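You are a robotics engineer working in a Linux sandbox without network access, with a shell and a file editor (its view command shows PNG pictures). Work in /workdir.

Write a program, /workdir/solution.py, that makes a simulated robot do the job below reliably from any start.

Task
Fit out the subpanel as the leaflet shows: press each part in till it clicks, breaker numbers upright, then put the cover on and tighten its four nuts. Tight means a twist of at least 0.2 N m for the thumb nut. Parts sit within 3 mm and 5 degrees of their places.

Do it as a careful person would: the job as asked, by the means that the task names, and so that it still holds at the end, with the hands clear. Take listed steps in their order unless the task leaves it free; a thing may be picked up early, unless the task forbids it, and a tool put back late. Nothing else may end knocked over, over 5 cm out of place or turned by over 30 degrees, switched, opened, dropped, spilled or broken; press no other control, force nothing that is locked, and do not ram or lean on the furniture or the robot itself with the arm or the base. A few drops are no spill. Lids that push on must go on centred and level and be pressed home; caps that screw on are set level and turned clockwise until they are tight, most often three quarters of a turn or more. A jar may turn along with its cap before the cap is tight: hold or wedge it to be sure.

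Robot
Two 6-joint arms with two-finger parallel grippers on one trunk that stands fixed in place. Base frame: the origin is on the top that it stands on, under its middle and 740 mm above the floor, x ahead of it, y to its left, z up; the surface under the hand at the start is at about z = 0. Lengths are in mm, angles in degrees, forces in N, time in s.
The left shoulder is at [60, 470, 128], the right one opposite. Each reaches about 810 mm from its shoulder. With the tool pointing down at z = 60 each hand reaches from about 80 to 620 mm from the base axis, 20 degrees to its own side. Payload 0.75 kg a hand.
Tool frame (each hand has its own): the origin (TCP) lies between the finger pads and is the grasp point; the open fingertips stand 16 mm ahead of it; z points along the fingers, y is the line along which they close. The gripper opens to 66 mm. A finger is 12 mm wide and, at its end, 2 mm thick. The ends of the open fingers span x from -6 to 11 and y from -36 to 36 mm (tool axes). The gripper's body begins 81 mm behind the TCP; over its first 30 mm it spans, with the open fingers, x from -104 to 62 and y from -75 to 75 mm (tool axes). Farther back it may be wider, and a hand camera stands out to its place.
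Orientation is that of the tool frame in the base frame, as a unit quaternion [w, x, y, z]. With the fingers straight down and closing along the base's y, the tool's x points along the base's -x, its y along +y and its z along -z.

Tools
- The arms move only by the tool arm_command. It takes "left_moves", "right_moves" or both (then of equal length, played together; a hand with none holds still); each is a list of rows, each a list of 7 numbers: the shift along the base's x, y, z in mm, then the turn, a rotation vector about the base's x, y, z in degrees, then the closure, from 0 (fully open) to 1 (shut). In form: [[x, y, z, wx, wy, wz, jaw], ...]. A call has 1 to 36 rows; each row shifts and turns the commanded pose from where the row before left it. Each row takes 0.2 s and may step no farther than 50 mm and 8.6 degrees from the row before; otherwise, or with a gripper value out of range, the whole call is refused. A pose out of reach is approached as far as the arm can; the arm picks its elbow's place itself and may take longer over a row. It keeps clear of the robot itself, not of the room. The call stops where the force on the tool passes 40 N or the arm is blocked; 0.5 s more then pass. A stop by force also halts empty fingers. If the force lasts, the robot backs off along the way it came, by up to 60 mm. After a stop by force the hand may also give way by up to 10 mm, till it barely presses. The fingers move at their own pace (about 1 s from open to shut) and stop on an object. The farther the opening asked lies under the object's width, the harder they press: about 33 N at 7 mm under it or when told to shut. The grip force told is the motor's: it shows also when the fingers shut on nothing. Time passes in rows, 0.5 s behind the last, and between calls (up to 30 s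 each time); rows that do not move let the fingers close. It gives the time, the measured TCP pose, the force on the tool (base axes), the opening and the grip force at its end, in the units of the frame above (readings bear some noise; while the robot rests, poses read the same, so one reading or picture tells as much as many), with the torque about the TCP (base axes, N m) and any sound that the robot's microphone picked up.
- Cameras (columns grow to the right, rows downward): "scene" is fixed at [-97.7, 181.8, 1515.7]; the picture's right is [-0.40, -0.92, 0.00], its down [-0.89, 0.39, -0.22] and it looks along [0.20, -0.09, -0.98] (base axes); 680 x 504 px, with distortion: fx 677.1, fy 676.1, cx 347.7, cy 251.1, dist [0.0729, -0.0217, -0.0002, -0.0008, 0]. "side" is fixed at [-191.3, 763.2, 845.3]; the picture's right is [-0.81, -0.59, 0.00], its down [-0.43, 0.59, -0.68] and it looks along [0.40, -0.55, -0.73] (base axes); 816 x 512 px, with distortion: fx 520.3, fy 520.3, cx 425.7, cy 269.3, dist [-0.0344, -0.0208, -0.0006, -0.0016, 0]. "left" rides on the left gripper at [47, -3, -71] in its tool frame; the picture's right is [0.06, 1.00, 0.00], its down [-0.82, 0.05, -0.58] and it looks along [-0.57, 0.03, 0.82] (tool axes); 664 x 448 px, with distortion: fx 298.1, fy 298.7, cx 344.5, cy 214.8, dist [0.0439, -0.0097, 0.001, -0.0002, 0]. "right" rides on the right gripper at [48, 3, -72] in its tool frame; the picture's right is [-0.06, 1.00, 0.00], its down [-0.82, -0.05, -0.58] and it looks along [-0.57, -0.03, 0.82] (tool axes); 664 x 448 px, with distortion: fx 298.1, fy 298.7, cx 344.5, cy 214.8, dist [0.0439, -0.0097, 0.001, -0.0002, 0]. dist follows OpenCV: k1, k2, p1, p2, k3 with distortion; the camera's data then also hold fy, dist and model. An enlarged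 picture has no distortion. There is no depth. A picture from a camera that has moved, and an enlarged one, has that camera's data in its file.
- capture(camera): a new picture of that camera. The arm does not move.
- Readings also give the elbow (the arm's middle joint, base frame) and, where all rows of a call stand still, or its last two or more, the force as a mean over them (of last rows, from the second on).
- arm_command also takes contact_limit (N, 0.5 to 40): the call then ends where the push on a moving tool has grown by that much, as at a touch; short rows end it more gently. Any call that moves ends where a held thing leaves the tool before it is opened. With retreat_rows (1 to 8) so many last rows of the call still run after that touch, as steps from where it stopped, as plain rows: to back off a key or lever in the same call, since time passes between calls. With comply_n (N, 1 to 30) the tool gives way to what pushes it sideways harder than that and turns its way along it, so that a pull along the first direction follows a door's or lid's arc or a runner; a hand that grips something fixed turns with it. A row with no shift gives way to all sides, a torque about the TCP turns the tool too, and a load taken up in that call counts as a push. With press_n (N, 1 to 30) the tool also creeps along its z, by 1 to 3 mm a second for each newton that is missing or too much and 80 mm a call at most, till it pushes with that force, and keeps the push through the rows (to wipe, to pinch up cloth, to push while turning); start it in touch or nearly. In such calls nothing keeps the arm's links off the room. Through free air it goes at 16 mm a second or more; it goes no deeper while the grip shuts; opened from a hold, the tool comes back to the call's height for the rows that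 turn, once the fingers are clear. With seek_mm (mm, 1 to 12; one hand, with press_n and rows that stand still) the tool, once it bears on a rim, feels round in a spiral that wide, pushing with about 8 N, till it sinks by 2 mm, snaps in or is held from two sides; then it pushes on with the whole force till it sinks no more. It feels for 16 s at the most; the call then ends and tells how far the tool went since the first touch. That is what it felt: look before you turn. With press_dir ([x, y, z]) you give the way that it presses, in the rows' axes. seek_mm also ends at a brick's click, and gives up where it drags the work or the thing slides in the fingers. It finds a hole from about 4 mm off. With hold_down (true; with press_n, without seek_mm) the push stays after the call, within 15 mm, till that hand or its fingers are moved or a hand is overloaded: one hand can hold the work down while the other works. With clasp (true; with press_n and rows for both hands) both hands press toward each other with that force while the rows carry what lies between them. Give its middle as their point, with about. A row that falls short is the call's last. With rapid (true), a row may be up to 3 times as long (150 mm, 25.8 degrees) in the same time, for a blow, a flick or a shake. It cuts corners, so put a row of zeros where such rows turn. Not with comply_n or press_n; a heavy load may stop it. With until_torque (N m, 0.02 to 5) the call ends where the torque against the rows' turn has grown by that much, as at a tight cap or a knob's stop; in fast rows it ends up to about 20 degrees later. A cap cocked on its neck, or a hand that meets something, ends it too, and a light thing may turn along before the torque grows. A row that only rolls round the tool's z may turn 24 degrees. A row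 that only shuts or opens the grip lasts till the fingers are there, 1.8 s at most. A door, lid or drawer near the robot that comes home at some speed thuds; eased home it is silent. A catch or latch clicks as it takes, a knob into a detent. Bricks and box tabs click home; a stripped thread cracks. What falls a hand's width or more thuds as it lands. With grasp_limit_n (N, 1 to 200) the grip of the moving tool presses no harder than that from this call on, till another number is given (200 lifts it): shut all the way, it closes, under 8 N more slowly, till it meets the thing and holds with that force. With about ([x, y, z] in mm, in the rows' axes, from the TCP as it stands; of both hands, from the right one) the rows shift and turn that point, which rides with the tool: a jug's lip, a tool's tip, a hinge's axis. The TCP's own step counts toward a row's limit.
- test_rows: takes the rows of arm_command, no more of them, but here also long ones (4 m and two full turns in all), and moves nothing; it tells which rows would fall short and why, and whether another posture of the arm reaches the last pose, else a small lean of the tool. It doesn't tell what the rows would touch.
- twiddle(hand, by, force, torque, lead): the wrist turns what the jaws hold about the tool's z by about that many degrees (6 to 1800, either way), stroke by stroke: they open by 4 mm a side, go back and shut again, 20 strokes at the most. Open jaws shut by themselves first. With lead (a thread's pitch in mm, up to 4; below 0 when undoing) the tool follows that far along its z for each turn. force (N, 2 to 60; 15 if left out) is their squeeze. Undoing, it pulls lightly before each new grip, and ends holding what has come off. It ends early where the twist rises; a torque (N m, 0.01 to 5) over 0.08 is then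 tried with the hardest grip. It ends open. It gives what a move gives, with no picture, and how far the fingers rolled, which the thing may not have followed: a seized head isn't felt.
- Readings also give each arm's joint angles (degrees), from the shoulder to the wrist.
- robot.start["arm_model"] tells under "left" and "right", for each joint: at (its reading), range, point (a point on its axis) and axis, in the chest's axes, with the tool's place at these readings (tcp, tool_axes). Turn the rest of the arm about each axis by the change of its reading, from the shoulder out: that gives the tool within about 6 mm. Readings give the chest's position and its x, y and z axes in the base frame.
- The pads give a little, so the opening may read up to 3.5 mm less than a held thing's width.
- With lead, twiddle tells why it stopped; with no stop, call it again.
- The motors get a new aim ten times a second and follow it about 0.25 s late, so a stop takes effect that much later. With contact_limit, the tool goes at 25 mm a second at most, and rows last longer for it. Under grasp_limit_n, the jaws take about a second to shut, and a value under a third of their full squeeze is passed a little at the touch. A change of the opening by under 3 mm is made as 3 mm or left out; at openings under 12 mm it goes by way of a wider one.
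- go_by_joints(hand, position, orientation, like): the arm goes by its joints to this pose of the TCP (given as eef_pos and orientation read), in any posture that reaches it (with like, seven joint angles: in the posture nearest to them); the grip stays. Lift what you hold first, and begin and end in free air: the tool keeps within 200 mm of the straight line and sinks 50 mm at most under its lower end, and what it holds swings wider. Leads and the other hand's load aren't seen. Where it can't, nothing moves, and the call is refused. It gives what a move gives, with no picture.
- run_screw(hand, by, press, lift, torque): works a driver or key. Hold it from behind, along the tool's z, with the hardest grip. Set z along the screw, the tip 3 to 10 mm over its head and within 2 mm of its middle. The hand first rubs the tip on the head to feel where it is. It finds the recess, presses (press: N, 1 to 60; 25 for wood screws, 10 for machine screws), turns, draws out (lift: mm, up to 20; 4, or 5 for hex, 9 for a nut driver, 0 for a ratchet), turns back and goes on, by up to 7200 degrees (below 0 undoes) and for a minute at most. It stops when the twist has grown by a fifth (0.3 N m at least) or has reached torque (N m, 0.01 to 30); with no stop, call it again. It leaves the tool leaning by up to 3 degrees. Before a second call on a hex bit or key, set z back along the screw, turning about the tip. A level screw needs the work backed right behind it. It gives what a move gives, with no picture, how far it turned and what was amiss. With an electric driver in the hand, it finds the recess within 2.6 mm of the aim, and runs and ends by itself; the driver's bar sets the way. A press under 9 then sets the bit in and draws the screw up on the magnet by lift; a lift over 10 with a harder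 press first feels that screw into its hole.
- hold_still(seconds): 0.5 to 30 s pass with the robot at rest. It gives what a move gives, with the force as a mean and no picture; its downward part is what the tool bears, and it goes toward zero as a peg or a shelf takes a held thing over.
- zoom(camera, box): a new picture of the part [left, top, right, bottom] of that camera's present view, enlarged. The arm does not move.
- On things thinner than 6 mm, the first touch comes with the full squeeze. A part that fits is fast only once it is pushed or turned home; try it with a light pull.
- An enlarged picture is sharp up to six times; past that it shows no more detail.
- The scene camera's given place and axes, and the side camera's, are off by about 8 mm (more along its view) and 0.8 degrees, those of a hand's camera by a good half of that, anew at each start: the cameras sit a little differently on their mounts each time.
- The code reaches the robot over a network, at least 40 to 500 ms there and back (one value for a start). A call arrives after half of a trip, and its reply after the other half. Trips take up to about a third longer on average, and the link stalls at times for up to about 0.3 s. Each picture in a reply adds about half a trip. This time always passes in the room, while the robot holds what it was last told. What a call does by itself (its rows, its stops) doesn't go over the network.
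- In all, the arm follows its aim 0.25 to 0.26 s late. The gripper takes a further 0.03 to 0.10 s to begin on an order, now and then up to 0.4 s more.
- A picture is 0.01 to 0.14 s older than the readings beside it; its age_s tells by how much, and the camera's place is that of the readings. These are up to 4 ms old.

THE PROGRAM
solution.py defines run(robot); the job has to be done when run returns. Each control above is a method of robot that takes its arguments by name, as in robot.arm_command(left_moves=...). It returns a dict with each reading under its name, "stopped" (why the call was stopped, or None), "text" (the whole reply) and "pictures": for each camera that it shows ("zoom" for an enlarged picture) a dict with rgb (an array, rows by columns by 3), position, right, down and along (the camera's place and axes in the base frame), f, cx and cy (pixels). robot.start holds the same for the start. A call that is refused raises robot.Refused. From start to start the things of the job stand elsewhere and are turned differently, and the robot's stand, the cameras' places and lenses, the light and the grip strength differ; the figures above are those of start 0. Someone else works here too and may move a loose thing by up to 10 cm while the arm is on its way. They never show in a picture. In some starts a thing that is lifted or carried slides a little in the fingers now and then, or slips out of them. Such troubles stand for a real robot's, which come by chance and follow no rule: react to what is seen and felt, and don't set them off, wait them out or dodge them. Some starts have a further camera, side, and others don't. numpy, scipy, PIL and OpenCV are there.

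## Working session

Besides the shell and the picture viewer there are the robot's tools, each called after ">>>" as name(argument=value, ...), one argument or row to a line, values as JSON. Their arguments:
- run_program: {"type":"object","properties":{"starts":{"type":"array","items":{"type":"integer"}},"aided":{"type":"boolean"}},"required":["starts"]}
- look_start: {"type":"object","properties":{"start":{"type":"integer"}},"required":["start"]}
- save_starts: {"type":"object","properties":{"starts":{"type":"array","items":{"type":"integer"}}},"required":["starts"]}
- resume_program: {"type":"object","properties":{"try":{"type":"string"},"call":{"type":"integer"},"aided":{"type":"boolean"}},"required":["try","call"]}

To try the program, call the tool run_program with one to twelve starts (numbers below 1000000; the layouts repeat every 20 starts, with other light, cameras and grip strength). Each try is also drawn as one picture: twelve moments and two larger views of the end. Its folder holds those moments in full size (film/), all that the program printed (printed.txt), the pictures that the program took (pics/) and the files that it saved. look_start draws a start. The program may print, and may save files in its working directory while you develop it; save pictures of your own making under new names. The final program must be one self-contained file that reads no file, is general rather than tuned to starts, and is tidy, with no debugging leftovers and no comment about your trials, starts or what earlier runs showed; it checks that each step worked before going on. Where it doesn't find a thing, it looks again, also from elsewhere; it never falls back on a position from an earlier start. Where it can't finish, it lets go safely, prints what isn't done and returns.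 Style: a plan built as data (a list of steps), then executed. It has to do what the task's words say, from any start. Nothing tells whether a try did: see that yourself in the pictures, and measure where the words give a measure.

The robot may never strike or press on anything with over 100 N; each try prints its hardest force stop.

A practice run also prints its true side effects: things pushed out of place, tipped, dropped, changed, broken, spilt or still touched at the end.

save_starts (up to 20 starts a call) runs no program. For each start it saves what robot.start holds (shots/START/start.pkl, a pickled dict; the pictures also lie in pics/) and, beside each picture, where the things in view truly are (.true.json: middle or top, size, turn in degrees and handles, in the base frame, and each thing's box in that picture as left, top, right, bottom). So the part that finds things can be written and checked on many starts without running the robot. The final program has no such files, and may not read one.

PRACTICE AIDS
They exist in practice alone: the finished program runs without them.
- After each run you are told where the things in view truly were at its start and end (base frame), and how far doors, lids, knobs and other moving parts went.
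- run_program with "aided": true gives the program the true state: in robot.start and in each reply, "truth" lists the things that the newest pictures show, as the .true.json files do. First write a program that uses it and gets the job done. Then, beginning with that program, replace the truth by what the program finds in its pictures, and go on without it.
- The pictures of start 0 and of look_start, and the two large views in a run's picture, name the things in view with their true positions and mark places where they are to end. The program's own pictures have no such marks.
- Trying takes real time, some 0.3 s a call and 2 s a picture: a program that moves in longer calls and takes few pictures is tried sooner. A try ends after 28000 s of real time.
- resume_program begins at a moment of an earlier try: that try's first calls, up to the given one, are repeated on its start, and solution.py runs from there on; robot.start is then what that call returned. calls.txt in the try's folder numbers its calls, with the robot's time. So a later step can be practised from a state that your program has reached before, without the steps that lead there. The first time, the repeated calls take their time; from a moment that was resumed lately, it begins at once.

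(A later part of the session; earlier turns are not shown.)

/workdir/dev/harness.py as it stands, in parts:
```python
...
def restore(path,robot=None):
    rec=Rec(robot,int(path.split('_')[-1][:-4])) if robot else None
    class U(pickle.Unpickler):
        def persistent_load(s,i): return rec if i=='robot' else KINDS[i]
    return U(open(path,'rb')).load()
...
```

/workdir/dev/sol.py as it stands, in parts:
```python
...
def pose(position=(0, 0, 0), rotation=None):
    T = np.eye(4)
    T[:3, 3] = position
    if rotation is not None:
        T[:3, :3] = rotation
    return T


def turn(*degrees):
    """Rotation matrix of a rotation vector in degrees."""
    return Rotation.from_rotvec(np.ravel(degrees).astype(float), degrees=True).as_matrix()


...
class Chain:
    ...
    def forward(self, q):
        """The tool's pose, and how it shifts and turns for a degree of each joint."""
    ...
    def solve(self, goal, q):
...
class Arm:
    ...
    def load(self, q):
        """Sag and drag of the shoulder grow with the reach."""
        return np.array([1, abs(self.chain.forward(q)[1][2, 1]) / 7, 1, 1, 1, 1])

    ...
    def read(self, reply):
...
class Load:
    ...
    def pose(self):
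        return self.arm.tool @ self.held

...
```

```bash
cd /workdir && cat src/a_geo.py src/c_find.py
```

```text
# ---------------------------------------------------------------- poses

def pose(position=(0, 0, 0), rotation=None):
    T = np.eye(4)
    T[:3, 3] = position
    if rotation is not None:
        T[:3, :3] = rotation
    return T


def turn(*degrees):
    """Rotation matrix of a rotation vector in degrees."""
    return Rotation.from_rotvec(np.ravel(degrees).astype(float), degrees=True).as_matrix()


def angles(R):
    return Rotation.from_matrix(R[:3, :3]).as_rotvec(degrees=True)


def inv(T):
    return pose(-T[:3, :3].T @ T[:3, 3], T[:3, :3].T)


def apply(T, points):
    return np.asarray(points, float) @ T[:3, :3].T + T[:3, 3]


def nudge(six):
    return pose(six[:3], turn(six[3:]))


def six(T):
    return np.r_[T[:3, 3], angles(T)]


def gap(A, B):
    """The shift and turn, in base axes, that lead from pose A to pose B."""
    return np.r_[B[:3, 3] - A[:3, 3], angles(B[:3, :3] @ A[:3, :3].T)]


def shifted(T, *shift):
    return pose(shift) @ T


def level(x, y, yaw=0.0, z=0.0):
    return pose((x, y, z), turn(0, 0, yaw))


def yaw_of(T):
    return np.degrees(np.arctan2(T[1, 0], T[0, 0]))


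def square(axes):
    """The rotation nearest to these three axes."""
    u, _, v = np.linalg.svd(np.array(axes, float).T)
    return u @ v


def unit(v):
    return v / np.maximum(np.linalg.norm(v, axis=-1, keepdims=True), 1e-9)


# ---------------------------------------------------------------- shapes

def tone(rgb):
    """Colours in a space where a change of light is only an offset: brightness and two hues."""
    mix = np.array([[0.2, 0.2, 0.2], [0.7, -0.7, 0.0], [0.4, 0.4, -0.8]], np.float32)
    return np.log(np.asarray(rgb, np.float32) + 14) @ mix.T


BOX_EDGES = [(a, a | bit) for bit in (1, 2, 4) for a in range(8) if not a & bit]
BOX_FACES = [(0, 2, 6, 4), (1, 3, 7, 5), (0, 1, 5, 4), (2, 3, 7, 6), (0, 1, 3, 2), (4, 5, 7, 6)]


def box(x, y, z, colour, weight=1.0):
    return np.array([(a, b, c) for c in z for b in y for a in x], float), colour, weight


class Shape:
    """Six-sided blocks (8 corners, colour, weight) and upright drums (x, y, radius, low, high, colour, weight)."""

    def __init__(self, blocks=(), drums=(), spacing=3.0, counts=None):
        self.corners = np.array([b[0] for b in blocks], float).reshape(-1, 8, 3)
        self.drums = np.array([d[:5] for d in drums], float).reshape(-1, 5)
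        solids = list(blocks) + list(drums)
        self.colours = np.array([s[-2] for s in solids], float)
        self.weights = np.array([s[-1] for s in solids], float)
        faces = self.corners[:, BOX_FACES]
        normals = unit(np.cross(faces[:, :, 2] - faces[:, :, 0], faces[:, :, 3] - faces[:, :, 1]))
        outward = faces.mean(2) - self.corners.mean(1)[:, None]
        self.normals = normals * np.sign((normals * outward).sum(-1, keepdims=True))
        self.offsets = (self.normals * faces.mean(2)).sum(-1)
        self.counts = []
        points, tangents, owner = [], [], []

        def steps(length):
            n = counts[len(self.counts)] if counts else max(1, int(round(length / spacing)))
            self.counts.append(n)
            return (np.arange(n)[:, None] + 0.5) / n

        for i, c in enumerate(self.corners):
            for a, b in BOX_EDGES:
                t = steps(np.linalg.norm(c[b] - c[a]))
                points.append(c[a] + t * (c[b] - c[a]))
                tangents.append(np.tile(unit(c[b] - c[a]), (len(t), 1)))
                owner += [i] * len(t)
        for i, (x, y, r, low, high) in enumerate(self.drums):
            for z in (low, high):
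                a = 2 * np.pi * steps(2 * np.pi * r + 10 * spacing)[:, 0]
                points.append(np.c_[x + r * np.cos(a), y + r * np.sin(a), z + 0 * a])
                tangents.append(np.c_[-np.sin(a), np.cos(a), 0 * a])
                owner += [len(self.corners) + i] * len(a)
        self.points, self.tangents, self.owner = np.vstack(points), np.vstack(tangents), np.array(owner)

    def outline(self, eye):
        """Points on the edges, with the drums' flanks as seen from eye: places, directions, weights."""
        points, tangents, owner = [self.points], [self.tangents], [self.owner]
        for i, (x, y, r, low, high) in enumerate(self.drums):
            away = np.hypot(eye[0] - x, eye[1] - y)
            side = np.arccos(min(r / max(away, 1e-6), 1.0))
            a = np.arctan2(eye[1] - y, eye[0] - x) + np.repeat([side, -side], 5)
            z = np.tile(low + (high - low) * np.linspace(0.15, 0.85, 5), 2)
            points.append(np.c_[x + r * np.cos(a), y + r * np.sin(a), z])
            tangents.append(np.tile([0.0, 0.0, 1.0], (10, 1)))
            owner.append(np.full(10, len(self.corners) + i))
        return np.vstack(points), np.vstack(tangents), self.weights[np.concatenate(owner)]

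    def distance(self, points):
        """About how far the nearest of the points lies outside the shape."""
        nearest = [(np.einsum("bfk,nk->nbf", self.normals, points) - self.offsets).max(-1).min(initial=np.inf)]
        for x, y, r, low, high in self.drums:
            aside = np.hypot(points[:, 0] - x, points[:, 1] - y) - r
            nearest.append(np.max([aside, low - points[:, 2], points[:, 2] - high], 0).min())
        return min(nearest)

    def cast(self, eye, rays):
        """Where rays from eye first meet the shape: distance, solid and surface normal."""
        n, rays = len(rays), np.where(np.abs(rays) < 1e-9, 1e-9, rays)
        depth, solid, normal = np.full(n, np.inf), np.zeros(n, int), np.zeros((n, 3))
        for i, (normals, offsets) in enumerate(zip(self.normals, self.offsets)):
            rate = normals @ rays.T
            t = (offsets - normals @ eye)[:, None] / np.where(np.abs(rate) < 1e-12, 1e-12, rate)
            entry = np.where(rate < 0, t, -np.inf)
            near, far = entry.max(0), np.where(rate >= 0, t, np.inf).min(0)
            hit = (near <= far) & (near > 0) & (near < depth)
            depth[hit], solid[hit], normal[hit] = near[hit], i, normals[entry[:, hit].argmax(0)]
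        flat = (rays[:, :2] ** 2).sum(1)
        for i, (x, y, r, low, high) in enumerate(self.drums):
            off = eye[:2] - (x, y)
            middle = -(rays[:, :2] @ off) / flat
            half = middle ** 2 - (off @ off - r * r) / flat
            root = np.sqrt(np.maximum(half, 0))
            a, b = (low - eye[2]) / rays[:, 2], (high - eye[2]) / rays[:, 2]
            near = np.maximum(middle - root, np.minimum(a, b))
            hit = (half > 0) & (near <= np.minimum(middle + root, np.maximum(a, b))) & (near > 0) & (near < depth)
            flank = np.c_[(off + near[hit, None] * rays[hit, :2]) / r, np.zeros(hit.sum())]
            lid = np.outer(-np.sign(rays[hit, 2]), (0, 0, 1))
            depth[hit], solid[hit] = near[hit], len(self.corners) + i
            normal[hit] = np.where((near > middle - root)[hit, None], lid, flank)
        return depth, solid, normal


# ---------------------------------------------------------------- pictures

class Picture:
    """A camera's picture with its lens; poses are those of things in the camera's frame."""

    def __init__(self, data):
        self.rgb = np.asarray(data["rgb"])
        self.size = np.array(self.rgb.shape[1::-1])
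        self.focal = np.array([data["f"], data.get("fy", data["f"])], float)
        self.centre = np.array([data["cx"], data["cy"]], float) + PIXEL_SHIFT
        self.dist = np.asarray(data.get("dist", np.zeros(5)), float)
        self.place = pose(data["position"], square([data["right"], data["down"], data["along"]]))
        self.blurred = {}

    def tones(self, blur):
        if blur not in self.blurred:
            self.blurred[blur] = tone(cv2.GaussianBlur(self.rgb.astype(np.float32), (0, 0), blur))
        return self.blurred[blur]

    def project(self, points):
        flat = points[..., :2] / np.maximum(points[..., 2:], 1e-3)
        x, y = flat[..., 0], flat[..., 1]
        k1, k2, p1, p2, k3 = self.dist
        r2 = np.minimum(x * x + y * y, 3.0)
        gain = 1 + r2 * (k1 + r2 * (k2 + r2 * k3))
        bent = np.stack([x * gain + 2 * p1 * x * y + p2 * (r2 + 2 * x * x),
                         y * gain + 2 * p2 * x * y + p1 * (r2 + 2 * y * y)], -1)
        return bent * self.focal + self.centre

    def pixels(self, points):
        """Where points of the base frame show."""
        return self.project(apply(inv(self.place), points))

    def rays(self, pixels):
        points = np.ones(np.shape(pixels)[:-1] + (3,))
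        points[..., :2] = (pixels - self.centre) / self.focal
        for _ in range(4):
            points[..., :2] += (pixels - self.project(points)) / self.focal
        return unit(points)

    def inside(self, pixels, margin=3):
        return ((pixels >= margin) & (pixels <= self.size - 1 - margin)).all(-1)

    def sample(self, image, pixels):
        grid = pixels.reshape(len(pixels), -1, 2).astype(np.float32)
        values = cv2.remap(image, grid, None, cv2.INTER_LINEAR, borderMode=cv2.BORDER_REPLICATE)
        return values.reshape(pixels.shape[:-1] + image.shape[2:])


PIXEL_SHIFT = -0.5
WOOD = (160, 138, 104)


def trace(scene, rays, up, ground=WOOD):
    """What rays of the camera meet in a scene of (shape, pose): distance and tone."""
    depth, colour = np.full(len(rays), np.inf), np.tile(np.array(ground, float), (len(rays), 1))
    for shape, T in scene:
        back = inv(T)
        d, solid, normal = shape.cast(back[:3, 3], rays @ T[:3, :3])
        hit = d < depth
        light = 0.7 + 0.3 * np.clip(normal[hit] @ (back[:3, :3] @ up), 0, 1)
        depth[hit], colour[hit] = d[hit], shape.colours[solid[hit]] * light[:, None]
    return depth, tone(colour)


class Edges:
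    """The edges of a shape that a picture should show, and the step of tone across each."""

    def __init__(self, picture, shape, T, others=(), up=None, gap=1.5, ground=WOOD):
        self.picture = picture
        scene, up = [(shape, T), *others], T[:3, 2] if up is None else up
        points, tangents, weights = shape.outline(inv(T)[:3, 3])
        seen = apply(T, points)
        index = np.flatnonzero((weights > 0) & (seen[:, 2] > 8) & picture.inside(picture.project(seen)))
        depth, _ = trace(scene, unit(seen[index]), up)
        index = index[depth > np.linalg.norm(seen[index], axis=1) - 0.15]
        self.points, self.tangents = points[index], tangents[index]
        pixels, normals = self.at(T)
        plus, minus = (trace(scene, picture.rays(pixels + s * gap * normals), up, ground)[1] for s in (1, -1))
        keep = np.linalg.norm(plus - minus, axis=1) > 0.06
        self.index, self.steps = index[keep], (plus - minus)[keep]
        self.points, self.tangents, self.weights = points[self.index], tangents[self.index], weights[self.index]
        self.weights = self.weights * np.clip(np.linalg.norm(self.steps, axis=1) / 0.35, 0.25, 1)

    def at(self, T):
        pixels = self.picture.project(apply(T, self.points))
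        along = unit(self.picture.project(apply(T, self.points + 0.1 * self.tangents)) - pixels)
        return pixels, along[:, ::-1] * (1, -1)

    def likeness(self, steps):
        """How well seen steps of tone (edges, trials, 3) agree with the expected ones, from -1 to 1."""
        want = self.steps[:, None]
        return 2 * (steps * want).sum(-1) / ((steps ** 2).sum(-1) + (want ** 2).sum(-1) + 0.005)

    def search(self, T, reach):
        """Looks across each edge for its step: the offsets found in pixels and how sure they are."""
        pixels, normals = self.at(T)
        blur = 0.7 if reach <= 5 else 1.2
        offsets = np.arange(-reach - 2, reach + 2.01, 0.5)
        strip = self.picture.sample(self.picture.tones(blur), pixels[:, None] + offsets[:, None] * normals[:, None])
        slope = ((strip[:, 5:-3] - strip[:, 3:-5]) * unit(self.steps)[:, None]).sum(-1)
        alike = self.likeness(strip[:, 8:] - strip[:, :-8])
        offsets = offsets[4:-4]
        peak = (slope[:, 1:-1] >= slope[:, :-2]) & (slope[:, 1:-1] > slope[:, 2:]) & (slope[:, 1:-1] > 0.01)
        merit = peak * alike[:, 1:-1] * (1 - 0.5 * (offsets[1:-1] / reach) ** 2)
        best, rows = merit.argmax(1) + 1, np.arange(len(pixels))
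        a, b, c = slope[rows, best - 1], slope[rows, best], slope[rows, best + 1]
        found = offsets[best] + 0.25 * np.clip((a - c) / np.minimum(a - 2 * b + c, -1e-9), -1, 1)
        sure = np.clip((alike[rows, best] - 0.25) / 0.4, 0, 1) * (merit.max(1) > 0)
        return pixels + found[:, None] * normals, normals, sure


def fit(picture, shape, T, spread, others=(), up=None, reaches=(8, 5, 3, 2), pivot=(0, 0, 0), prior=None, ground=WOOD):
    """Moves a shape onto its edges in the picture. spread is how far it may be off the prior along and
    about its own axes through pivot. Returns its pose, the share of its edges found and the covariance."""
    prior = T if prior is None else prior
    shift, score, covariance = pose(pivot), 0.0, np.diag(np.square(spread))
    stiffness = np.diag(1 / np.square(spread))
    for i, reach in enumerate(reaches):
        if i % 2 == 0:
            edges = Edges(picture, shape, T, others, up, ground=ground)
            if len(edges.points) < 8:
                return T, 0.0, covariance
        goals, normals, sure = edges.search(T, reach)
        arms = edges.points - pivot
        for _ in range(4):
            seen = apply(T, edges.points)
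            pixels = picture.project(seen)
            miss = ((goals - pixels) * normals).sum(1)
            slopes = np.stack([((picture.project(seen + 0.01 * T[:3, k]) - pixels) * normals).sum(1) * 100
                               for k in range(3)], 1)
            J = np.c_[slopes, np.radians(np.cross(arms, slopes))]
            w = edges.weights * sure / (1 + (miss / (0.3 * reach)) ** 2) ** 2
            normal = J.T @ (J * w[:, None]) + stiffness
            drift = six(inv(T @ shift) @ prior @ shift)
            T = T @ shift @ nudge(np.linalg.solve(normal, J.T @ (w * miss) + stiffness @ drift)) @ inv(shift)
        score = (edges.weights * sure * (np.abs(miss) < 1.2)).sum() / edges.weights.sum()
        covariance = np.linalg.inv(normal)
    return T, score, covariance


def sweep(picture, shape, T, reach, rolls=(0,), others=(), up=None, step=2):
    """Slides the shape's edges over the picture, by turning the camera; returns the pose where they agree best."""
    edges = Edges(picture, shape, T, others, up, gap=2.5)
    if len(edges.points) < 8:
        return T
    keep = np.linspace(0, len(edges.points) - 1, min(len(edges.points), 250)).astype(int)
    edges.points, edges.tangents, edges.steps, edges.weights = (
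        a[keep] for a in (edges.points, edges.tangents, edges.steps, edges.weights))
    ticks = np.degrees(np.arange(-reach, reach + 0.1, step) / picture.focal[0])
    turns = np.array([(a, b, c) for a in ticks for b in ticks for c in rolls])
    trials = Rotation.from_rotvec(turns, degrees=True).as_matrix()
    _, normals = edges.at(T)
    seen, tones, scores = apply(T, edges.points), picture.tones(1.5), []
    for chunk in np.array_split(trials, len(trials) // 2000 + 1):
        pixels = picture.project(np.einsum("kij,nj->nki", chunk, seen, optimize=True).astype(np.float32))
        across = 2.5 * normals[:, None]
        alike = edges.likeness(picture.sample(tones, pixels + across) - picture.sample(tones, pixels - across))
        scores.append(edges.weights @ np.maximum(alike, 0))
    return pose(rotation=trials[np.concatenate(scores).argmax()]) @ T


# ---------------------------------------------------------------- finding things

@lru_cache(None)
def top_view(kind):
    """The kind seen from above: the size of a cell, and for each height and colour the cells that show it."""
    points = kind.shape.points
    cell = max(2.0, np.ptp(points[:, :2], axis=0).max() / 50)
    n = int(np.linalg.norm(points[:, :2], axis=1).max() / cell) + 4
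    x, y = (a.ravel() for a in np.mgrid[-n:n + 1, -n:n + 1] * cell)
    eye = np.array([0.01, 0.01, 1e4])
    depth, solid, _ = kind.shape.cast(eye, unit(np.c_[x, y, 0 * x] - eye))
    hit = np.isfinite(depth)
    keys = np.c_[np.round((eye[2] - depth[hit]) / (2 * cell)) * 2 * cell, kind.shape.colours[solid[hit]]]
    patches = []
    for key in np.unique(keys, axis=0):
        mask = np.zeros(len(x), np.float32)
        mask[hit] = (keys == key).all(1)
        if mask.sum() > 0.03 * hit.sum():
            patches.append((key[0], tone(key[1:]), mask.reshape(2 * n + 1, -1)))
    return cell, patches


@lru_cache(16)
def table_tone(picture):
    """How far the picture's light and colour cast shift the tone of the wooden top."""
    off = picture.tones(1.2)[::4, ::4].reshape(-1, 3) - tone(WOOD)
    wooden = (np.abs(off) < (0.45, 0.15, 0.2)).all(1)
    return np.median(off[wooden], axis=0) if wooden.sum() > 50 else np.zeros(3)


def resembles(picture, points, colour):
    """How like the tone colour the picture is at these points of the base frame, from 0 to 1."""
    pixels = picture.pixels(points)
    off = picture.sample(picture.tones(1.2), pixels) - table_tone(picture) - colour
    spread = (0.45, 0.2, 0.25) + np.abs(colour) * (0, 0.35, 0.35)
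    return (picture.inside(pixels) * np.exp(-((off / spread) ** 2).sum(-1))).astype(np.float32)


def suspects(pictures, kind, area, yaws):
    """The places in the area (x from, to, y from, to) whose colours look most like the kind from above."""
    cell, patches = top_view(kind)
    n = len(patches[0][2]) // 2
    x, y = np.mgrid[area[0] - n * cell:area[1] + n * cell:cell, area[2] - n * cell:area[3] + n * cell:cell]
    whole = sum(mask for _, _, mask in patches)
    ring = cv2.dilate(whole, np.ones((7, 7))) - cv2.dilate(whole, np.ones((3, 3)))
    layers = []
    for z, colour, mask in patches:
        alike = np.max([resembles(picture, np.stack([x, y, z + 0 * x], -1), colour) for picture in pictures], 0)
        share = np.sqrt(mask.sum()) / sum(np.sqrt(m.sum()) for _, _, m in patches)
        layers.append((alike, share * (mask / mask.sum() - 0.7 * ring / ring.sum())))
    scores = np.array([sum(cv2.filter2D(alike, -1, cv2.warpAffine(mask, spin, mask.shape)) for alike, mask in layers)
                       for spin in (cv2.getRotationMatrix2D((n, n), yaw, 1) for yaw in yaws)])
    best = scores.max(0) * (x >= area[0]) * (x <= area[1]) * (y >= area[2]) * (y <= area[3])
    peaks = np.argwhere((best == cv2.dilate(best, np.ones((9, 9)))) & (best > 0.1))
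    peaks = sorted(map(tuple, peaks), key=lambda p: -best[p])[:25]
    return [level(x[p], y[p], yaws[scores[:, p[0], p[1]].argmax()]) for p in peaks]


def measure(picture, kind, T, others=(), spread=(8, 8, 0.3, 0.2, 0.2, 8), reaches=(8, 5, 3, 2)):
    """Fits a thing that is near the pose T to the picture: its pose and the share of its edges that are seen."""
    back = inv(picture.place)
    scene = [(shape, back @ place) for shape, place in others]
    found, score, _ = fit(picture, kind.shape, back @ T, spread, scene, back[:3, 2], reaches)
    return picture.place @ found, score


def footprint(shape, T):
    return cv2.convexHull(apply(T, shape.points)[:, :2].astype(np.float32))


def apart(one, other):
    """The gap between two footprints; 0 if they meet."""
    if cv2.intersectConvexConvex(one, other)[0] > 0:
        return 0.0
    return -max(cv2.pointPolygonTest(a, tuple(map(float, point)), True)
                for a, b in ((one, other), (other, one)) for point in b[:, 0])


def overlaps(shape, T, others):
    mine = footprint(shape, T)
    return any(cv2.intersectConvexConvex(mine, footprint(*other))[0] > 0.25 * cv2.contourArea(mine) for other in others)


def hue_match(picture, kind, T):
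    """How well the hues of the thing's top faces agree with the picture, from 0 to 1."""
    cell, patches = top_view(kind)
    matches, weights = [], []
    for z, colour, mask in patches:
        cells = (np.argwhere(mask) - len(mask) // 2) * cell
        points = apply(T, np.c_[cells, np.full(len(cells), z)])
        matches.append(np.percentile(resembles(picture, points, colour), 70))
        weights.append(np.sqrt(len(cells)) * (0.2 + np.linalg.norm(colour[1:])))
    return np.average(matches, weights=weights)


def in_view(picture, kind, T, others=()):
    """The share of a thing that lies in the picture and behind none of the others."""
    back = inv(picture.place)
    points = apply(back @ T, kind.shape.points[::len(kind.shape.points) // 60 + 1])
    depth, _ = trace([(shape, back @ place) for shape, place in others], unit(points), back[:3, 2])
    return np.mean(picture.inside(picture.project(points)) & (depth > np.linalg.norm(points, axis=1)) & (points[:, 2] > 0))


def find(pictures, kind, area, others=(), count=1):
    """Up to count things of the kind that stand on the table within the area, as (score, pose), the surest first."""
    step = 4 if top_view(kind)[0] > 2 else 12
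    yaws = np.arange(-40, 41, step) if kind.faces_robot else np.arange(0, kind.period or 1, step)
    trials, tried = [], 0
    for guess in suspects(pictures, kind, area, yaws):
        if tried == count + 3 or overlaps(kind.shape, guess, others):
            continue
        picture = max(pictures, key=lambda p: in_view(p, kind, guess) * p.focal[0] ** 0.05)
        if in_view(picture, kind, guess, others) < 0.45:
            continue
        tried += 1
        scale = picture.focal[0] / np.linalg.norm(picture.place[:3, 3] - guess[:3, 3])
        first = int(np.clip(3 * top_view(kind)[0] * scale, 5, 24))
        for flip in (0, 180) if kind.period == 360 and not kind.faces_robot else (0,):
            T, score = measure(picture, kind, guess @ level(0, 0, flip), others, (10, 10, 1.5, 0.5, 0.5, 10),
                               (first, first * 2 // 3, 5, 3, 2, 2))
            trials.append((score * hue_match(picture, kind, T), level(T[0, 3], T[1, 3], yaw_of(T))))
    found = []
    for score, T in sorted(trials, key=lambda trial: -trial[0]):
        if not overlaps(kind.shape, T, [*others, *((kind.shape, place) for _, place in found)]):
            found.append((score, T))
    return found[:count]
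```

```bash
cd /workdir && ls runs | tail -20; sed -n 1,90p runs/023_start0/log.txt | cut -c1-220
```

```text
010_start0
010_start13
011_start0
011_start13
012_start0
012_start1
012_start5
013_start1
014_start1
015_start1
016_start1
017_start1
018_start0
018_start1
018_start5
019_start0
020_start0
021_start0
022_start0
023_start0
#69 restored /workdir/runs/020_start0/ck_69.pkl 0.1
#69 checkpoint thumb nut 1
#69 route thumb nut left True tilt 0.26 0.75 1.89 [546.01 526.06 -85.65] [ 184.48  233.62 -150.04]
#71 spot thumb nut 0.86 0.91 [-1.01 -0.75  0.16 -0.    0.   -2.14]
#72 settle left [-0.07  1.09  0.26 -0.11  0.19 -0.  ]
#73 settle left [-0.54 -0.06 -0.23 -0.01 -0.16  0.13]
#74 gripped thumb nut 23.7 [-0.08  0.06  1.52  0.32  0.14  0.24]
#75 standing 0.57 [-0.27 -1.22 -0.01 -0.   -0.    0.  ] [-0.04  0.7  -0.81  1.07 -0.11 -0.  ]
#77 hold thumb nut 0.69 1.83 [-0.02 -0.87  0.74 -4.78 -0.09 -0.01]
#78 settle left [-1.35  3.48 -6.23  0.54  0.25  0.09]
#79 settle left [-0.41  1.27 -2.42  0.19  0.28  0.74]
#80 settle left [ 0.81 -0.45  0.1  -0.6  -0.23  0.69]
#81 settle left [-0.39  0.06  1.2  -0.58 -0.08 -0.33]
#83 lower 4 [ 1.9  -2.7  12.44 -0.51 -0.2   0.13] [-0.97  1.14  8.29]
#84 lower 6 [ 1.92 -2.82 12.42 -0.56 -0.22  0.12] [-0.84  1.95 11.87]
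#85 lower 8 [ 1.99 -2.98 12.45 -0.5  -0.18  0.13] [-0.32  0.67 11.83]
#88 hold thumb nut 0.83 0.69 [ 0.01  0.    0.16 -1.71 -0.08 -0.  ]
#89 settle left [-0.62  1.24 -1.43  0.12  0.22 -0.13]
#90 settle left [ 0.16 -0.32 -0.05 -0.25  0.   -0.2 ]
#92 lower 4 [-0.34  1.13  8.37  0.35  0.05  0.13] [ 0.73 -1.62  1.96]
#93 lower 6 [-0.42  1.19  8.35  0.26  0.02  0.14] [-0.11  0.39 11.41]
#94 lower 8 [-0.42  1.19  8.35  0.26  0.02  0.14] [ 0.69 -1.1  11.09]
#97 pull 0.04 [-0.35 -1.81 -4.52]
#98 spins 0 300
#101 nut 0.8 [-0.24 -0.6   7.05] hand [-0.4  -1.3   8.47]
#101 settle left [ 0.4   1.28 -1.41  0.38  0.26  0.5 ]
#103 stroke 0 6.01 0 None 0.04 25.0
#106 nut 0.77 [-0.12 -0.55  5.66] hand [-0.33 -0.83  6.68]
#106 settle left [ 0.34  0.82 -1.02  0.09  0.28  0.28]
#108 stroke 1 4.62 0 None 0.08 24.8
#111 nut 0.72 [-0.09 -0.59  4.75] hand [-0.06 -0.67  4.79]
#111 settle left [ 0.07  0.66 -0.04  0.19  0.16  0.08]
#113 stroke 2 3.71 0 None 0.01 23.4
#116 nut 0.65 [-0.11 -0.49  3.51] hand [ 0.45 -0.76  4.26]
#116 settle left [-0.45  0.76 -0.76 -0.03  0.13  0.29]
#118 stroke 3 2.47 0 None 0.02 25.0
#121 nut 0.72 [ 0.05 -0.59  2.72] hand [1.69 0.36 2.04]
#121 settle left [-1.66 -0.37  0.68  0.12  0.31 -0.17]
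#123 stroke 4 1.67 0 None 0.07 25.1
#126 nut 0.62 [-0.09 -0.53  1.52] hand [ 0.1  -0.5   0.55]
#126 settle left [-0.1   0.49  0.97  0.24  0.08  0.29]
#128 stroke 5 0.48 0 None 0.05 23.4
#131 nut 0.7 [-0.03 -0.69  1.2 ] hand [ 0.14  0.49 -0.07]
#131 settle left [-0.13 -0.51  1.28  0.26  0.13  0.  ]
#133 >> arm_command stopped in row 12 (left hand): the torque grew by the amount asked; the commanded pose is now the measured one ['stopped in row 12 (left hand): the torque grew by the amount asked; the commanded pose 
#133 stroke 6 0.49 96.48 stopped in row 12 (left hand): the torque grew by the amount asked; the commanded pose is now the measured one -0.05 25.0
#137 nut 0.6 [ 0.02 -0.32 -0.42] hand [-1.7  -4.49  5.57]
#137 settle left [ 1.7   4.53 -6.01 -0.57 -0.46 -0.62]
#138 settle left [-2.33  5.05 -8.79 -0.25 -0.29 -1.42]
#139 settle left [-3.27  6.28 -9.41  0.01 -0.15 -1.5 ]
#141 twist 0.02 142.11 -1.2 23.7
#142 twist 0.04 141.38 -1.37 23.5
#143 twist 0.08 140.81 -1.7 23.5
#144 twist 0.07 140.17 -1.97 23.5
#145 twist 0.06 138.88 -1.58 23.5
#146 twist 0.1 138.21 -1.8 23.5
#147 twist 0.08 137.56 -2.06 23.5
#148 twist 0.07 136.19 -1.59 23.5
#149 twist 0.08 135.5 -1.8 23.5
#150 twist 0.08 134.7 -1.89 23.5
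#151 >> arm_command stopped in row 3 (left hand): the held thing left the tool; the commanded pose is now the measured one ['stopped in row 3 (left hand): the held thing left the tool; the commanded pose is now the measu
#151 stroke 7 -0.42 246.66 stopped in row 3 (left hand): the held thing left the tool; the commanded pose is now the measured one -0.04 0.0
#155 nut 0.62 [-0.19 -0.25 -0.43] hand [ 4.22 -6.6   6.93]
#155 settle left [-4.13  6.52 -7.32  1.35  1.37 -0.08]
#156 settle left [-3.44  3.04 -2.46  0.71  1.33 -0.18]
#157 settle left [-1.    0.9  -0.08 -0.21  0.75 -0.34]
#159 twist 0.02 142.29 -1.73 24.6
#160 twist -0.01 141.39 -1.72 24.4
#161 twist 0.0 140.49 -1.72 24.4
#162 twist -0.06 139.01 -1.14 23.5
#163 twist 0.05 138.91 -1.95 23.5
#164 twist 0.03 138.18 -2.11 23.5
#165 twist 0.05 136.99 -1.83 23.5
#166 twist 0.04 135.69 -1.42 23.5
#167 twist 0.05 134.98 -1.61 23.5
#168 twist 0.04 133.51 -1.04 23.5
#169 >> arm_command stopped in row 5 (left hand): the torque grew by the amount asked; the commanded pose is now the measured one ['stopped in row 5 (left hand): the torque grew by the amount asked; the commanded pose is
#169 stroke 8 -0.43 241.23 stopped in row 5 (left hand): the torque grew by the amount asked; the commanded pose is now the measured one -0.18 23.8
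#173 nut 0.63 [ 0.15 -0.69 -0.01] hand [ 4.54  2.75 -0.61]
#173 settle left [-4.45 -2.73  0.57 -0.53  0.57 -1.73]
#174 settle left [-3.19 -1.52 -0.24 -0.41  0.73 -1.64]
#175 settle left [-0.44 -0.02 -0.15 -0.2   0.16 -1.89]
#177 twist 0.12 143.51 -3.21 25.1
#178 twist 0.12 142.3 -2.9 25.0
#179 twist 0.1 141.18 -2.68 25.0
#180 twist 0.09 141.17 -3.57 25.0
#181 twist 0.04 139.21 -2.5 24.8
#182 twist 0.1 139.02 -3.21 24.7
#183 twist 0.05 138.2 -3.3 24.7
#184 twist 0.05 136.86 -2.86 24.4
```

```bash
cd /workdir && cat > dev/t_stop.py <<'EOF'
import sys; sys.path.insert(0,'/workdir/dev')
from harness import *
from sol import *
d=sys.argv[1]; ck=sys.argv[2]; lo,hi=int(sys.argv[3]),int(sys.argv[4]); side=sys.argv[5]
job,_=restore(ck)
arm=[a for a in job.arms if a.side==side][0]
T=arm.chain.forward(arm.aim)[0]
f=open(d+'/replies.pkl','rb')
while True:
    try: n,k,args,r=pickle.load(f)
    except EOFError: break
    if n>hi: break
    if k=='arm_command' and side+'_moves' in args:
        for row in args[side+'_moves']: T=pose(T[:3,3]+row[:3],turn(row[3:6])@T[:3,:3])
        arm.read(r)
        if r['stopped']: T=arm.chain.forward(arm.q)[0]
        arm.aim=arm.chain.solve(T,arm.q)
        if n>=lo: print(n,len(args[side+'_moves']),'t',r['time_s'],'q',arm.q,'lead',arm.aim-arm.q,'pos',np.array(r[side+'_eef_pos']),'M',r[side+'_moment'],'F',r[side+'_force'],r[side+'_grip_width'],'STOP' if r['stopped'] else '')
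EOF
python dev/t_stop.py runs/023_start0 runs/020_start0/ck_69.pkl 120 175 left
```

```text
120 16 t 248.9 q [ 62.56 -10.88 129.22  -2.23  61.17 141.39] lead [ 0.22 -0.73 -0.4   0.25  0.22  0.3 ] pos [189.1 235.8  92.1] M [-0.03, 0.0, -0.03] F [1.2, -1.0, -0.5] 38.0 
122 1 t 251.0 q [ 62.6  -10.86 129.26  -1.9   61.18 141.41] lead [ 0.18 -0.75 -0.44 -0.07  0.21  0.29] pos [187.9 235.5  91.8] M [0.02, -0.02, 0.02] F [0.2, -2.4, -0.2] 25.1 
123 16 t 255.2 q [  63.03  -10.77  129.29   -1.81   61.15 -158.11] lead [-0.3  -0.81 -0.33 -0.21  0.06 -0.38] pos [185.7 234.5  91.2] M [-0.08, 0.12, 0.07] F [-0.4, -2.1, 0.0] 25.1 
124 1 t 256.4 q [  62.85  -10.82  129.34   -2.02   61.11 -158.42] lead [-0.12 -0.77 -0.37  0.    0.1  -0.07] pos [187.  235.3  91.2] M [0.0, 0.03, 0.06] F [0.4, -1.6, 0.2] 38.1 
125 16 t 260.5 q [ 62.72 -10.62 129.4   -2.04  60.81 141.08] lead [ 0.13 -0.91 -0.49  0.06  0.4   0.61] pos [187.9 235.2  90. ] M [0.0, 0.0, 0.0] F [0.2, -2.0, -0.4] 38.1 
127 1 t 262.4 q [ 62.72 -10.69 129.45  -2.14  60.8  141.29] lead [ 0.13 -0.84 -0.54  0.17  0.42  0.41] pos [188.1 235.5  90.1] M [0.09, 0.06, -0.03] F [0.6, -2.3, 0.1] 23.5 
128 16 t 266.9 q [  62.86  -10.61  129.44   -1.64   60.81 -157.83] lead [-0.13 -0.87 -0.34 -0.32  0.14 -0.59] pos [186.  234.5  89.7] M [0.05, 0.17, 0.05] F [0.4, -2.5, 0.8] 23.4 
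129 1 t 268.1 q [  62.82  -10.65  129.47   -1.9    60.77 -158.12] lead [-0.08 -0.83 -0.37 -0.05  0.18 -0.3 ] pos [186.9 235.   89.8] M [0.0, 0.0, 0.05] F [1.0, -1.5, -0.3] 37.4 
130 16 t 272.2 q [ 62.7  -10.72 129.71  -2.1   60.56 141.3 ] lead [ 0.16 -0.7  -0.66  0.12  0.4   0.48] pos [187.7 236.1  89.1] M [0.03, 0.0, 0.0] F [1.3, -1.9, 0.6] 37.4 
132 1 t 274.1 q [ 62.57 -10.75 129.72  -2.12  60.6  141.39] lead [ 0.29 -0.68 -0.67  0.14  0.35  0.4 ] pos [188.2 236.6  89.1] M [-0.02, -0.11, -0.03] F [0.4, -1.3, 0.6] 25.1 
133 16 t 278.2 q [ 62.66 -10.35 129.25  -1.44  60.54 -62.54] lead [0. 0. 0. 0. 0. 0.] pos [187.2 232.8  89.4] M [0.02, -0.17, -0.05] F [0.6, 2.7, 1.8] 25.0 STOP
134 5 t 280.0 q [ 62.65 -10.34 129.25  -1.46  60.54 -61.51] lead [-0.15 -0.41 -0.59  0.12 -0.34 -0.94] pos [187.3 232.8  89.4] M [-0.03, -0.14, -0.03] F [-0.8, 4.5, -6.9] 25.0 
135 1 t 281.3 q [ 62.62 -10.33 128.98  -1.08  60.14 -61.72] lead [-0.11 -0.42 -0.32 -0.26  0.07 -0.74] pos [187.8 229.7  90.6] M [0.03, 0.07, -0.02] F [0.4, -0.2, -0.7] 38.0 
136 11 t 284.4 q [ 63.39 -10.   127.62  -1.93  62.88 142.6 ] lead [-0.51 -1.43  1.18 -0.05 -1.92 -0.79] pos [186.3 230.9  95.3] M [0.0, -0.02, -0.02] F [-0.3, -0.2, 0.3] 38.0 
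138 2 t 286.3 q [ 62.71 -10.02 126.96  -1.9   63.35 142.67] lead [-0.63 -1.41  1.43 -0.07 -2.03 -0.87] pos [190.1 230.4  98.5] M [0.02, 0.03, -0.03] F [-0.1, -0.1, -0.5] 38.0 
139 2 t 287.5 q [ 62.66 -10.   126.81  -1.92  63.19 142.71] lead [-0.58 -1.43  1.66 -0.06 -1.95 -0.91] pos [191.  229.2  99.1] M [0.03, -0.04, -0.03] F [-0.2, 0.2, 0.9] 38.0 
140 1 t 289.2 q [ 62.87 -10.07 126.98  -1.29  63.46 142.69] lead [-0.79 -1.36  1.49 -0.69 -2.22 -0.88] pos [187.5 229.6  98.6] M [0.02, 0.06, 0.04] F [-3.1, -0.4, 3.3] 23.7 
141 2 t 290.4 q [ 62.9  -10.07 126.98  -1.3   63.46 142.11] lead [-0.82 -1.36  1.48 -0.67 -2.23 -1.2 ] pos [187.4 229.6  98.6] M [0.04, 0.1, 0.02] F [-3.4, -0.7, 2.7] 23.7 
142 2 t 291.7 q [ 62.86 -10.08 126.99  -1.24  63.46 141.38] lead [-0.78 -1.35  1.48 -0.74 -2.22 -1.37] pos [187.4 229.6  98.6] M [0.06, 0.09, 0.04] F [-2.3, -0.4, 3.0] 23.5 
143 2 t 292.9 q [ 62.84 -10.06 126.97  -1.22  63.48 140.81] lead [-0.76 -1.37  1.49 -0.76 -2.24 -1.7 ] pos [187.4 229.6  98.6] M [-0.02, 0.11, 0.08] F [-2.2, -0.2, -0.2] 23.5 
144 2 t 294.1 q [ 62.88 -10.08 126.99  -1.23  63.46 140.17] lead [-0.79 -1.35  1.47 -0.74 -2.22 -1.97] pos [187.3 229.6  98.6] M [-0.04, 0.04, 0.07] F [-2.1, -0.4, -0.1] 23.5 
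145 2 t 295.4 q [ 62.9  -10.07 126.98  -1.25  63.49 138.88] lead [-0.82 -1.36  1.48 -0.73 -2.25 -1.58] pos [187.2 229.6  98.6] M [-0.05, 0.06, 0.06] F [-2.9, -1.2, 0.2] 23.5 
146 2 t 296.6 q [ 62.92 -10.07 126.98  -1.29  63.49 138.21] lead [-0.84 -1.36  1.48 -0.69 -2.25 -1.8 ] pos [187.2 229.6  98.6] M [-0.08, -0.02, 0.1] F [-3.1, -0.6, 0.5] 23.5 
147 2 t 297.9 q [ 62.93 -10.08 126.99  -1.29  63.48 137.56] lead [-0.84 -1.35  1.48 -0.69 -2.24 -2.06] pos [187.2 229.6  98.6] M [-0.07, 0.0, 0.08] F [-3.8, -0.6, 0.8] 23.5 
148 2 t 299.1 q [ 62.92 -10.09 127.01  -1.27  63.49 136.19] lead [-0.84 -1.34  1.46 -0.71 -2.25 -1.58] pos [187.1 229.7  98.6] M [-0.09, -0.03, 0.07] F [-3.1, 0.3, 0.5] 23.5 
149 2 t 300.4 q [ 62.97 -10.06 126.97  -1.31  63.57 135.5 ] lead [-0.89 -1.37  1.5  -0.67 -2.33 -1.8 ] pos [187.  229.7  98.6] M [-0.09, -0.08, 0.08] F [-4.1, 0.2, 0.6] 23.5 
150 2 t 301.6 q [ 62.98 -10.06 126.97  -1.32  63.57 134.7 ] lead [-0.9  -1.37  1.5  -0.66 -2.33 -1.89] pos [187.  229.7  98.6] M [-0.15, -0.12, 0.08] F [-4.4, 0.8, 0.1] 23.5 
151 16 t 303.8 q [ 65.03  -9.97 127.1   -0.97  61.77  89.79] lead [0. 0. 0. 0. 0. 0.] pos [179.7 219.8  97.6] M [0.01, -0.03, -0.04] F [-0.3, 0.2, 0.2] 0.0 STOP
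152 6 t 305.9 q [ 64.89 -10.03 126.95  -0.8   60.58  89.59] lead [-0.2  -0.56 -0.45 -0.06  0.13 -0.01] pos [181.9 215.3  98.7] M [0.02, 0.01, 0.04] F [-0.4, 0.3, -0.7] 0.0 
153 1 t 307.3 q [ 65.11 -10.04 126.69  -0.6   60.45  89.97] lead [-0.42 -0.55 -0.2  -0.26  0.26 -0.39] pos [181.2 212.8 100. ] M [-0.05, 0.04, 0.0] F [-1.6, -1.7, -1.3] 38.0 
154 5 t 309.1 q [ 63.09 -11.03 128.41  -2.75  60.35 142.09] lead [-0.4  -0.55  0.49  0.77 -0.31 -0.62] pos [191.8 228.4  96.7] M [0.03, -0.02, -0.05] F [1.1, -0.1, -0.2] 38.0 
156 2 t 311.1 q [ 63.09 -10.76 129.09  -3.06  60.38 142.37] lead [-0.41  0.23  0.5   0.72 -0.33 -0.91] pos [190.7 232.6  92.3] M [0.0, 0.06, 0.0] F [0.4, 0.4, 1.5] 38.0 
157 1 t 312.2 q [ 63.27 -10.33 129.16  -2.96  60.96 142.67] lead [-0.59  0.26  0.43  1.   -0.28 -1.2 ] pos [188.5 234.5  89.9] M [-0.02, -0.04, 0.01] F [0.6, 1.1, 1.4] 38.0 
158 1 t 313.4 q [ 63.31 -10.03 129.15  -2.79  61.04 142.69] lead [-0.62 -0.04  0.44  0.84 -0.35 -1.22] pos [187.7 234.6  88.5] M [-0.04, -0.05, -0.04] F [0.8, -0.8, -0.1] 24.6 
159 2 t 314.7 q [ 63.33 -10.04 129.17  -2.81  60.99 142.29] lead [-0.64 -0.03  0.42  0.86 -0.3  -1.73] pos [187.7 234.5  88.5] M [0.01, 0.09, 0.02] F [-0.8, -0.1, 6.9] 24.6 
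160 2 t 316.0 q [ 63.32 -10.04 129.18  -2.79  60.93 141.39] lead [-0.64 -0.03  0.41  0.84 -0.25 -1.72] pos [187.7 234.4  88.4] M [0.06, 0.07, -0.01] F [-0.5, 0.2, 5.6] 24.4 
161 2 t 317.2 q [ 63.37 -10.06 129.21  -2.85  60.89 140.49] lead [-0.68 -0.01  0.38  0.9  -0.2  -1.72] pos [187.7 234.4  88.4] M [0.04, 0.04, 0.0] F [0.0, -0.1, 2.5] 24.4 
162 2 t 318.5 q [ 63.19 -10.06 129.19  -2.61  60.96 139.01] lead [-0.5  -0.02  0.4   0.65 -0.27 -1.14] pos [187.7 234.6  88.4] M [-0.07, 0.17, -0.06] F [0.2, -1.3, 0.5] 23.5 
163 2 t 319.7 q [ 63.23 -10.05 129.19  -2.69  60.96 138.91] lead [-0.55 -0.02  0.4   0.73 -0.28 -1.95] pos [187.7 234.6  88.4] M [-0.06, 0.12, 0.05] F [0.9, -1.4, 0.5] 23.5 
164 2 t 321.0 q [ 63.23 -10.05 129.19  -2.72  60.96 138.18] lead [-0.55 -0.02  0.4   0.76 -0.27 -2.11] pos [187.8 234.6  88.4] M [-0.07, 0.13, 0.03] F [0.1, 0.1, 2.7] 23.5 
165 2 t 322.2 q [ 63.23 -10.05 129.19  -2.71  60.95 136.99] lead [-0.55 -0.02  0.4   0.75 -0.26 -1.83] pos [187.8 234.6  88.4] M [-0.09, 0.13, 0.05] F [0.5, -1.6, 0.9] 23.5 
166 2 t 323.5 q [ 63.23 -10.12 129.26  -2.71  60.85 135.69] lead [-0.55  0.05  0.33  0.75 -0.16 -1.42] pos [187.8 234.6  88.4] M [0.0, 0.2, 0.04] F [0.5, -0.4, 7.0] 23.5 
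167 2 t 324.7 q [ 63.22 -10.12 129.26  -2.72  60.84 134.98] lead [-0.54  0.05  0.33  0.77 -0.15 -1.61] pos [187.9 234.6  88.4] M [0.03, 0.11, 0.05] F [0.8, 0.7, 6.1] 23.5 
168 2 t 326.0 q [ 63.21 -10.15 129.31  -2.71  60.75 133.51] lead [-0.53  0.08  0.28  0.75 -0.06 -1.04] pos [187.9 234.6  88.3] M [0.06, 0.15, 0.04] F [1.5, -0.7, 4.2] 23.5 
169 15 t 327.7 q [ 62.83 -10.31 129.48  -0.81  60.23  82.08] lead [0. 0. 0. 0. 0. 0.] pos [184.8 232.   88.1] M [0.02, 0.07, -0.18] F [-3.4, -0.2, 2.7] 23.8 STOP
170 5 t 329.6 q [ 62.82 -10.34 129.52  -0.9   60.2   83.21] lead [-0.33 -0.25 -0.1   0.62 -0.85 -1.56] pos [185.  232.2  88.1] M [0.35, 0.1, -0.07] F [-4.6, 5.4, 4.8] 23.4 
171 1 t 330.8 q [ 62.21 -10.42 129.55  -1.07  59.35  83.58] lead [ 0.28 -0.17 -0.13  0.79  0.01 -1.93] pos [189.3 231.3  88.4] M [-0.04, -0.01, 0.04] F [-0.1, 0.2, -0.7] 37.4 
172 5 t 332.7 q [ 62.25 -10.43 129.39  -2.94  61.03 142.99] lead [ 0.43 -0.81  0.16  1.39 -0.81 -1.79] pos [191.9 238.2  89.3] M [-0.02, 0.01, -0.06] F [0.0, -0.3, -0.7] 37.4 
174 1 t 334.3 q [ 62.67 -10.46 129.16  -3.03  61.27 143.4 ] lead [ 0.53 -0.78  0.38  1.34 -1.05 -2.2 ] pos [190.7 236.9  90.5] M [-0.02, 0.02, -0.03] F [-0.4, 0.6, 0.0] 37.4 
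175 1 t 335.4 q [ 62.85 -10.4  129.12  -2.34  61.32 143.51] lead [ 0.34 -0.84  0.43  1.37 -1.1  -2.3 ] pos [188.1 235.5  90.3] M [0.02, 0.0, 0.0] F [-0.4, 1.6, 0.2] 37.4 
```

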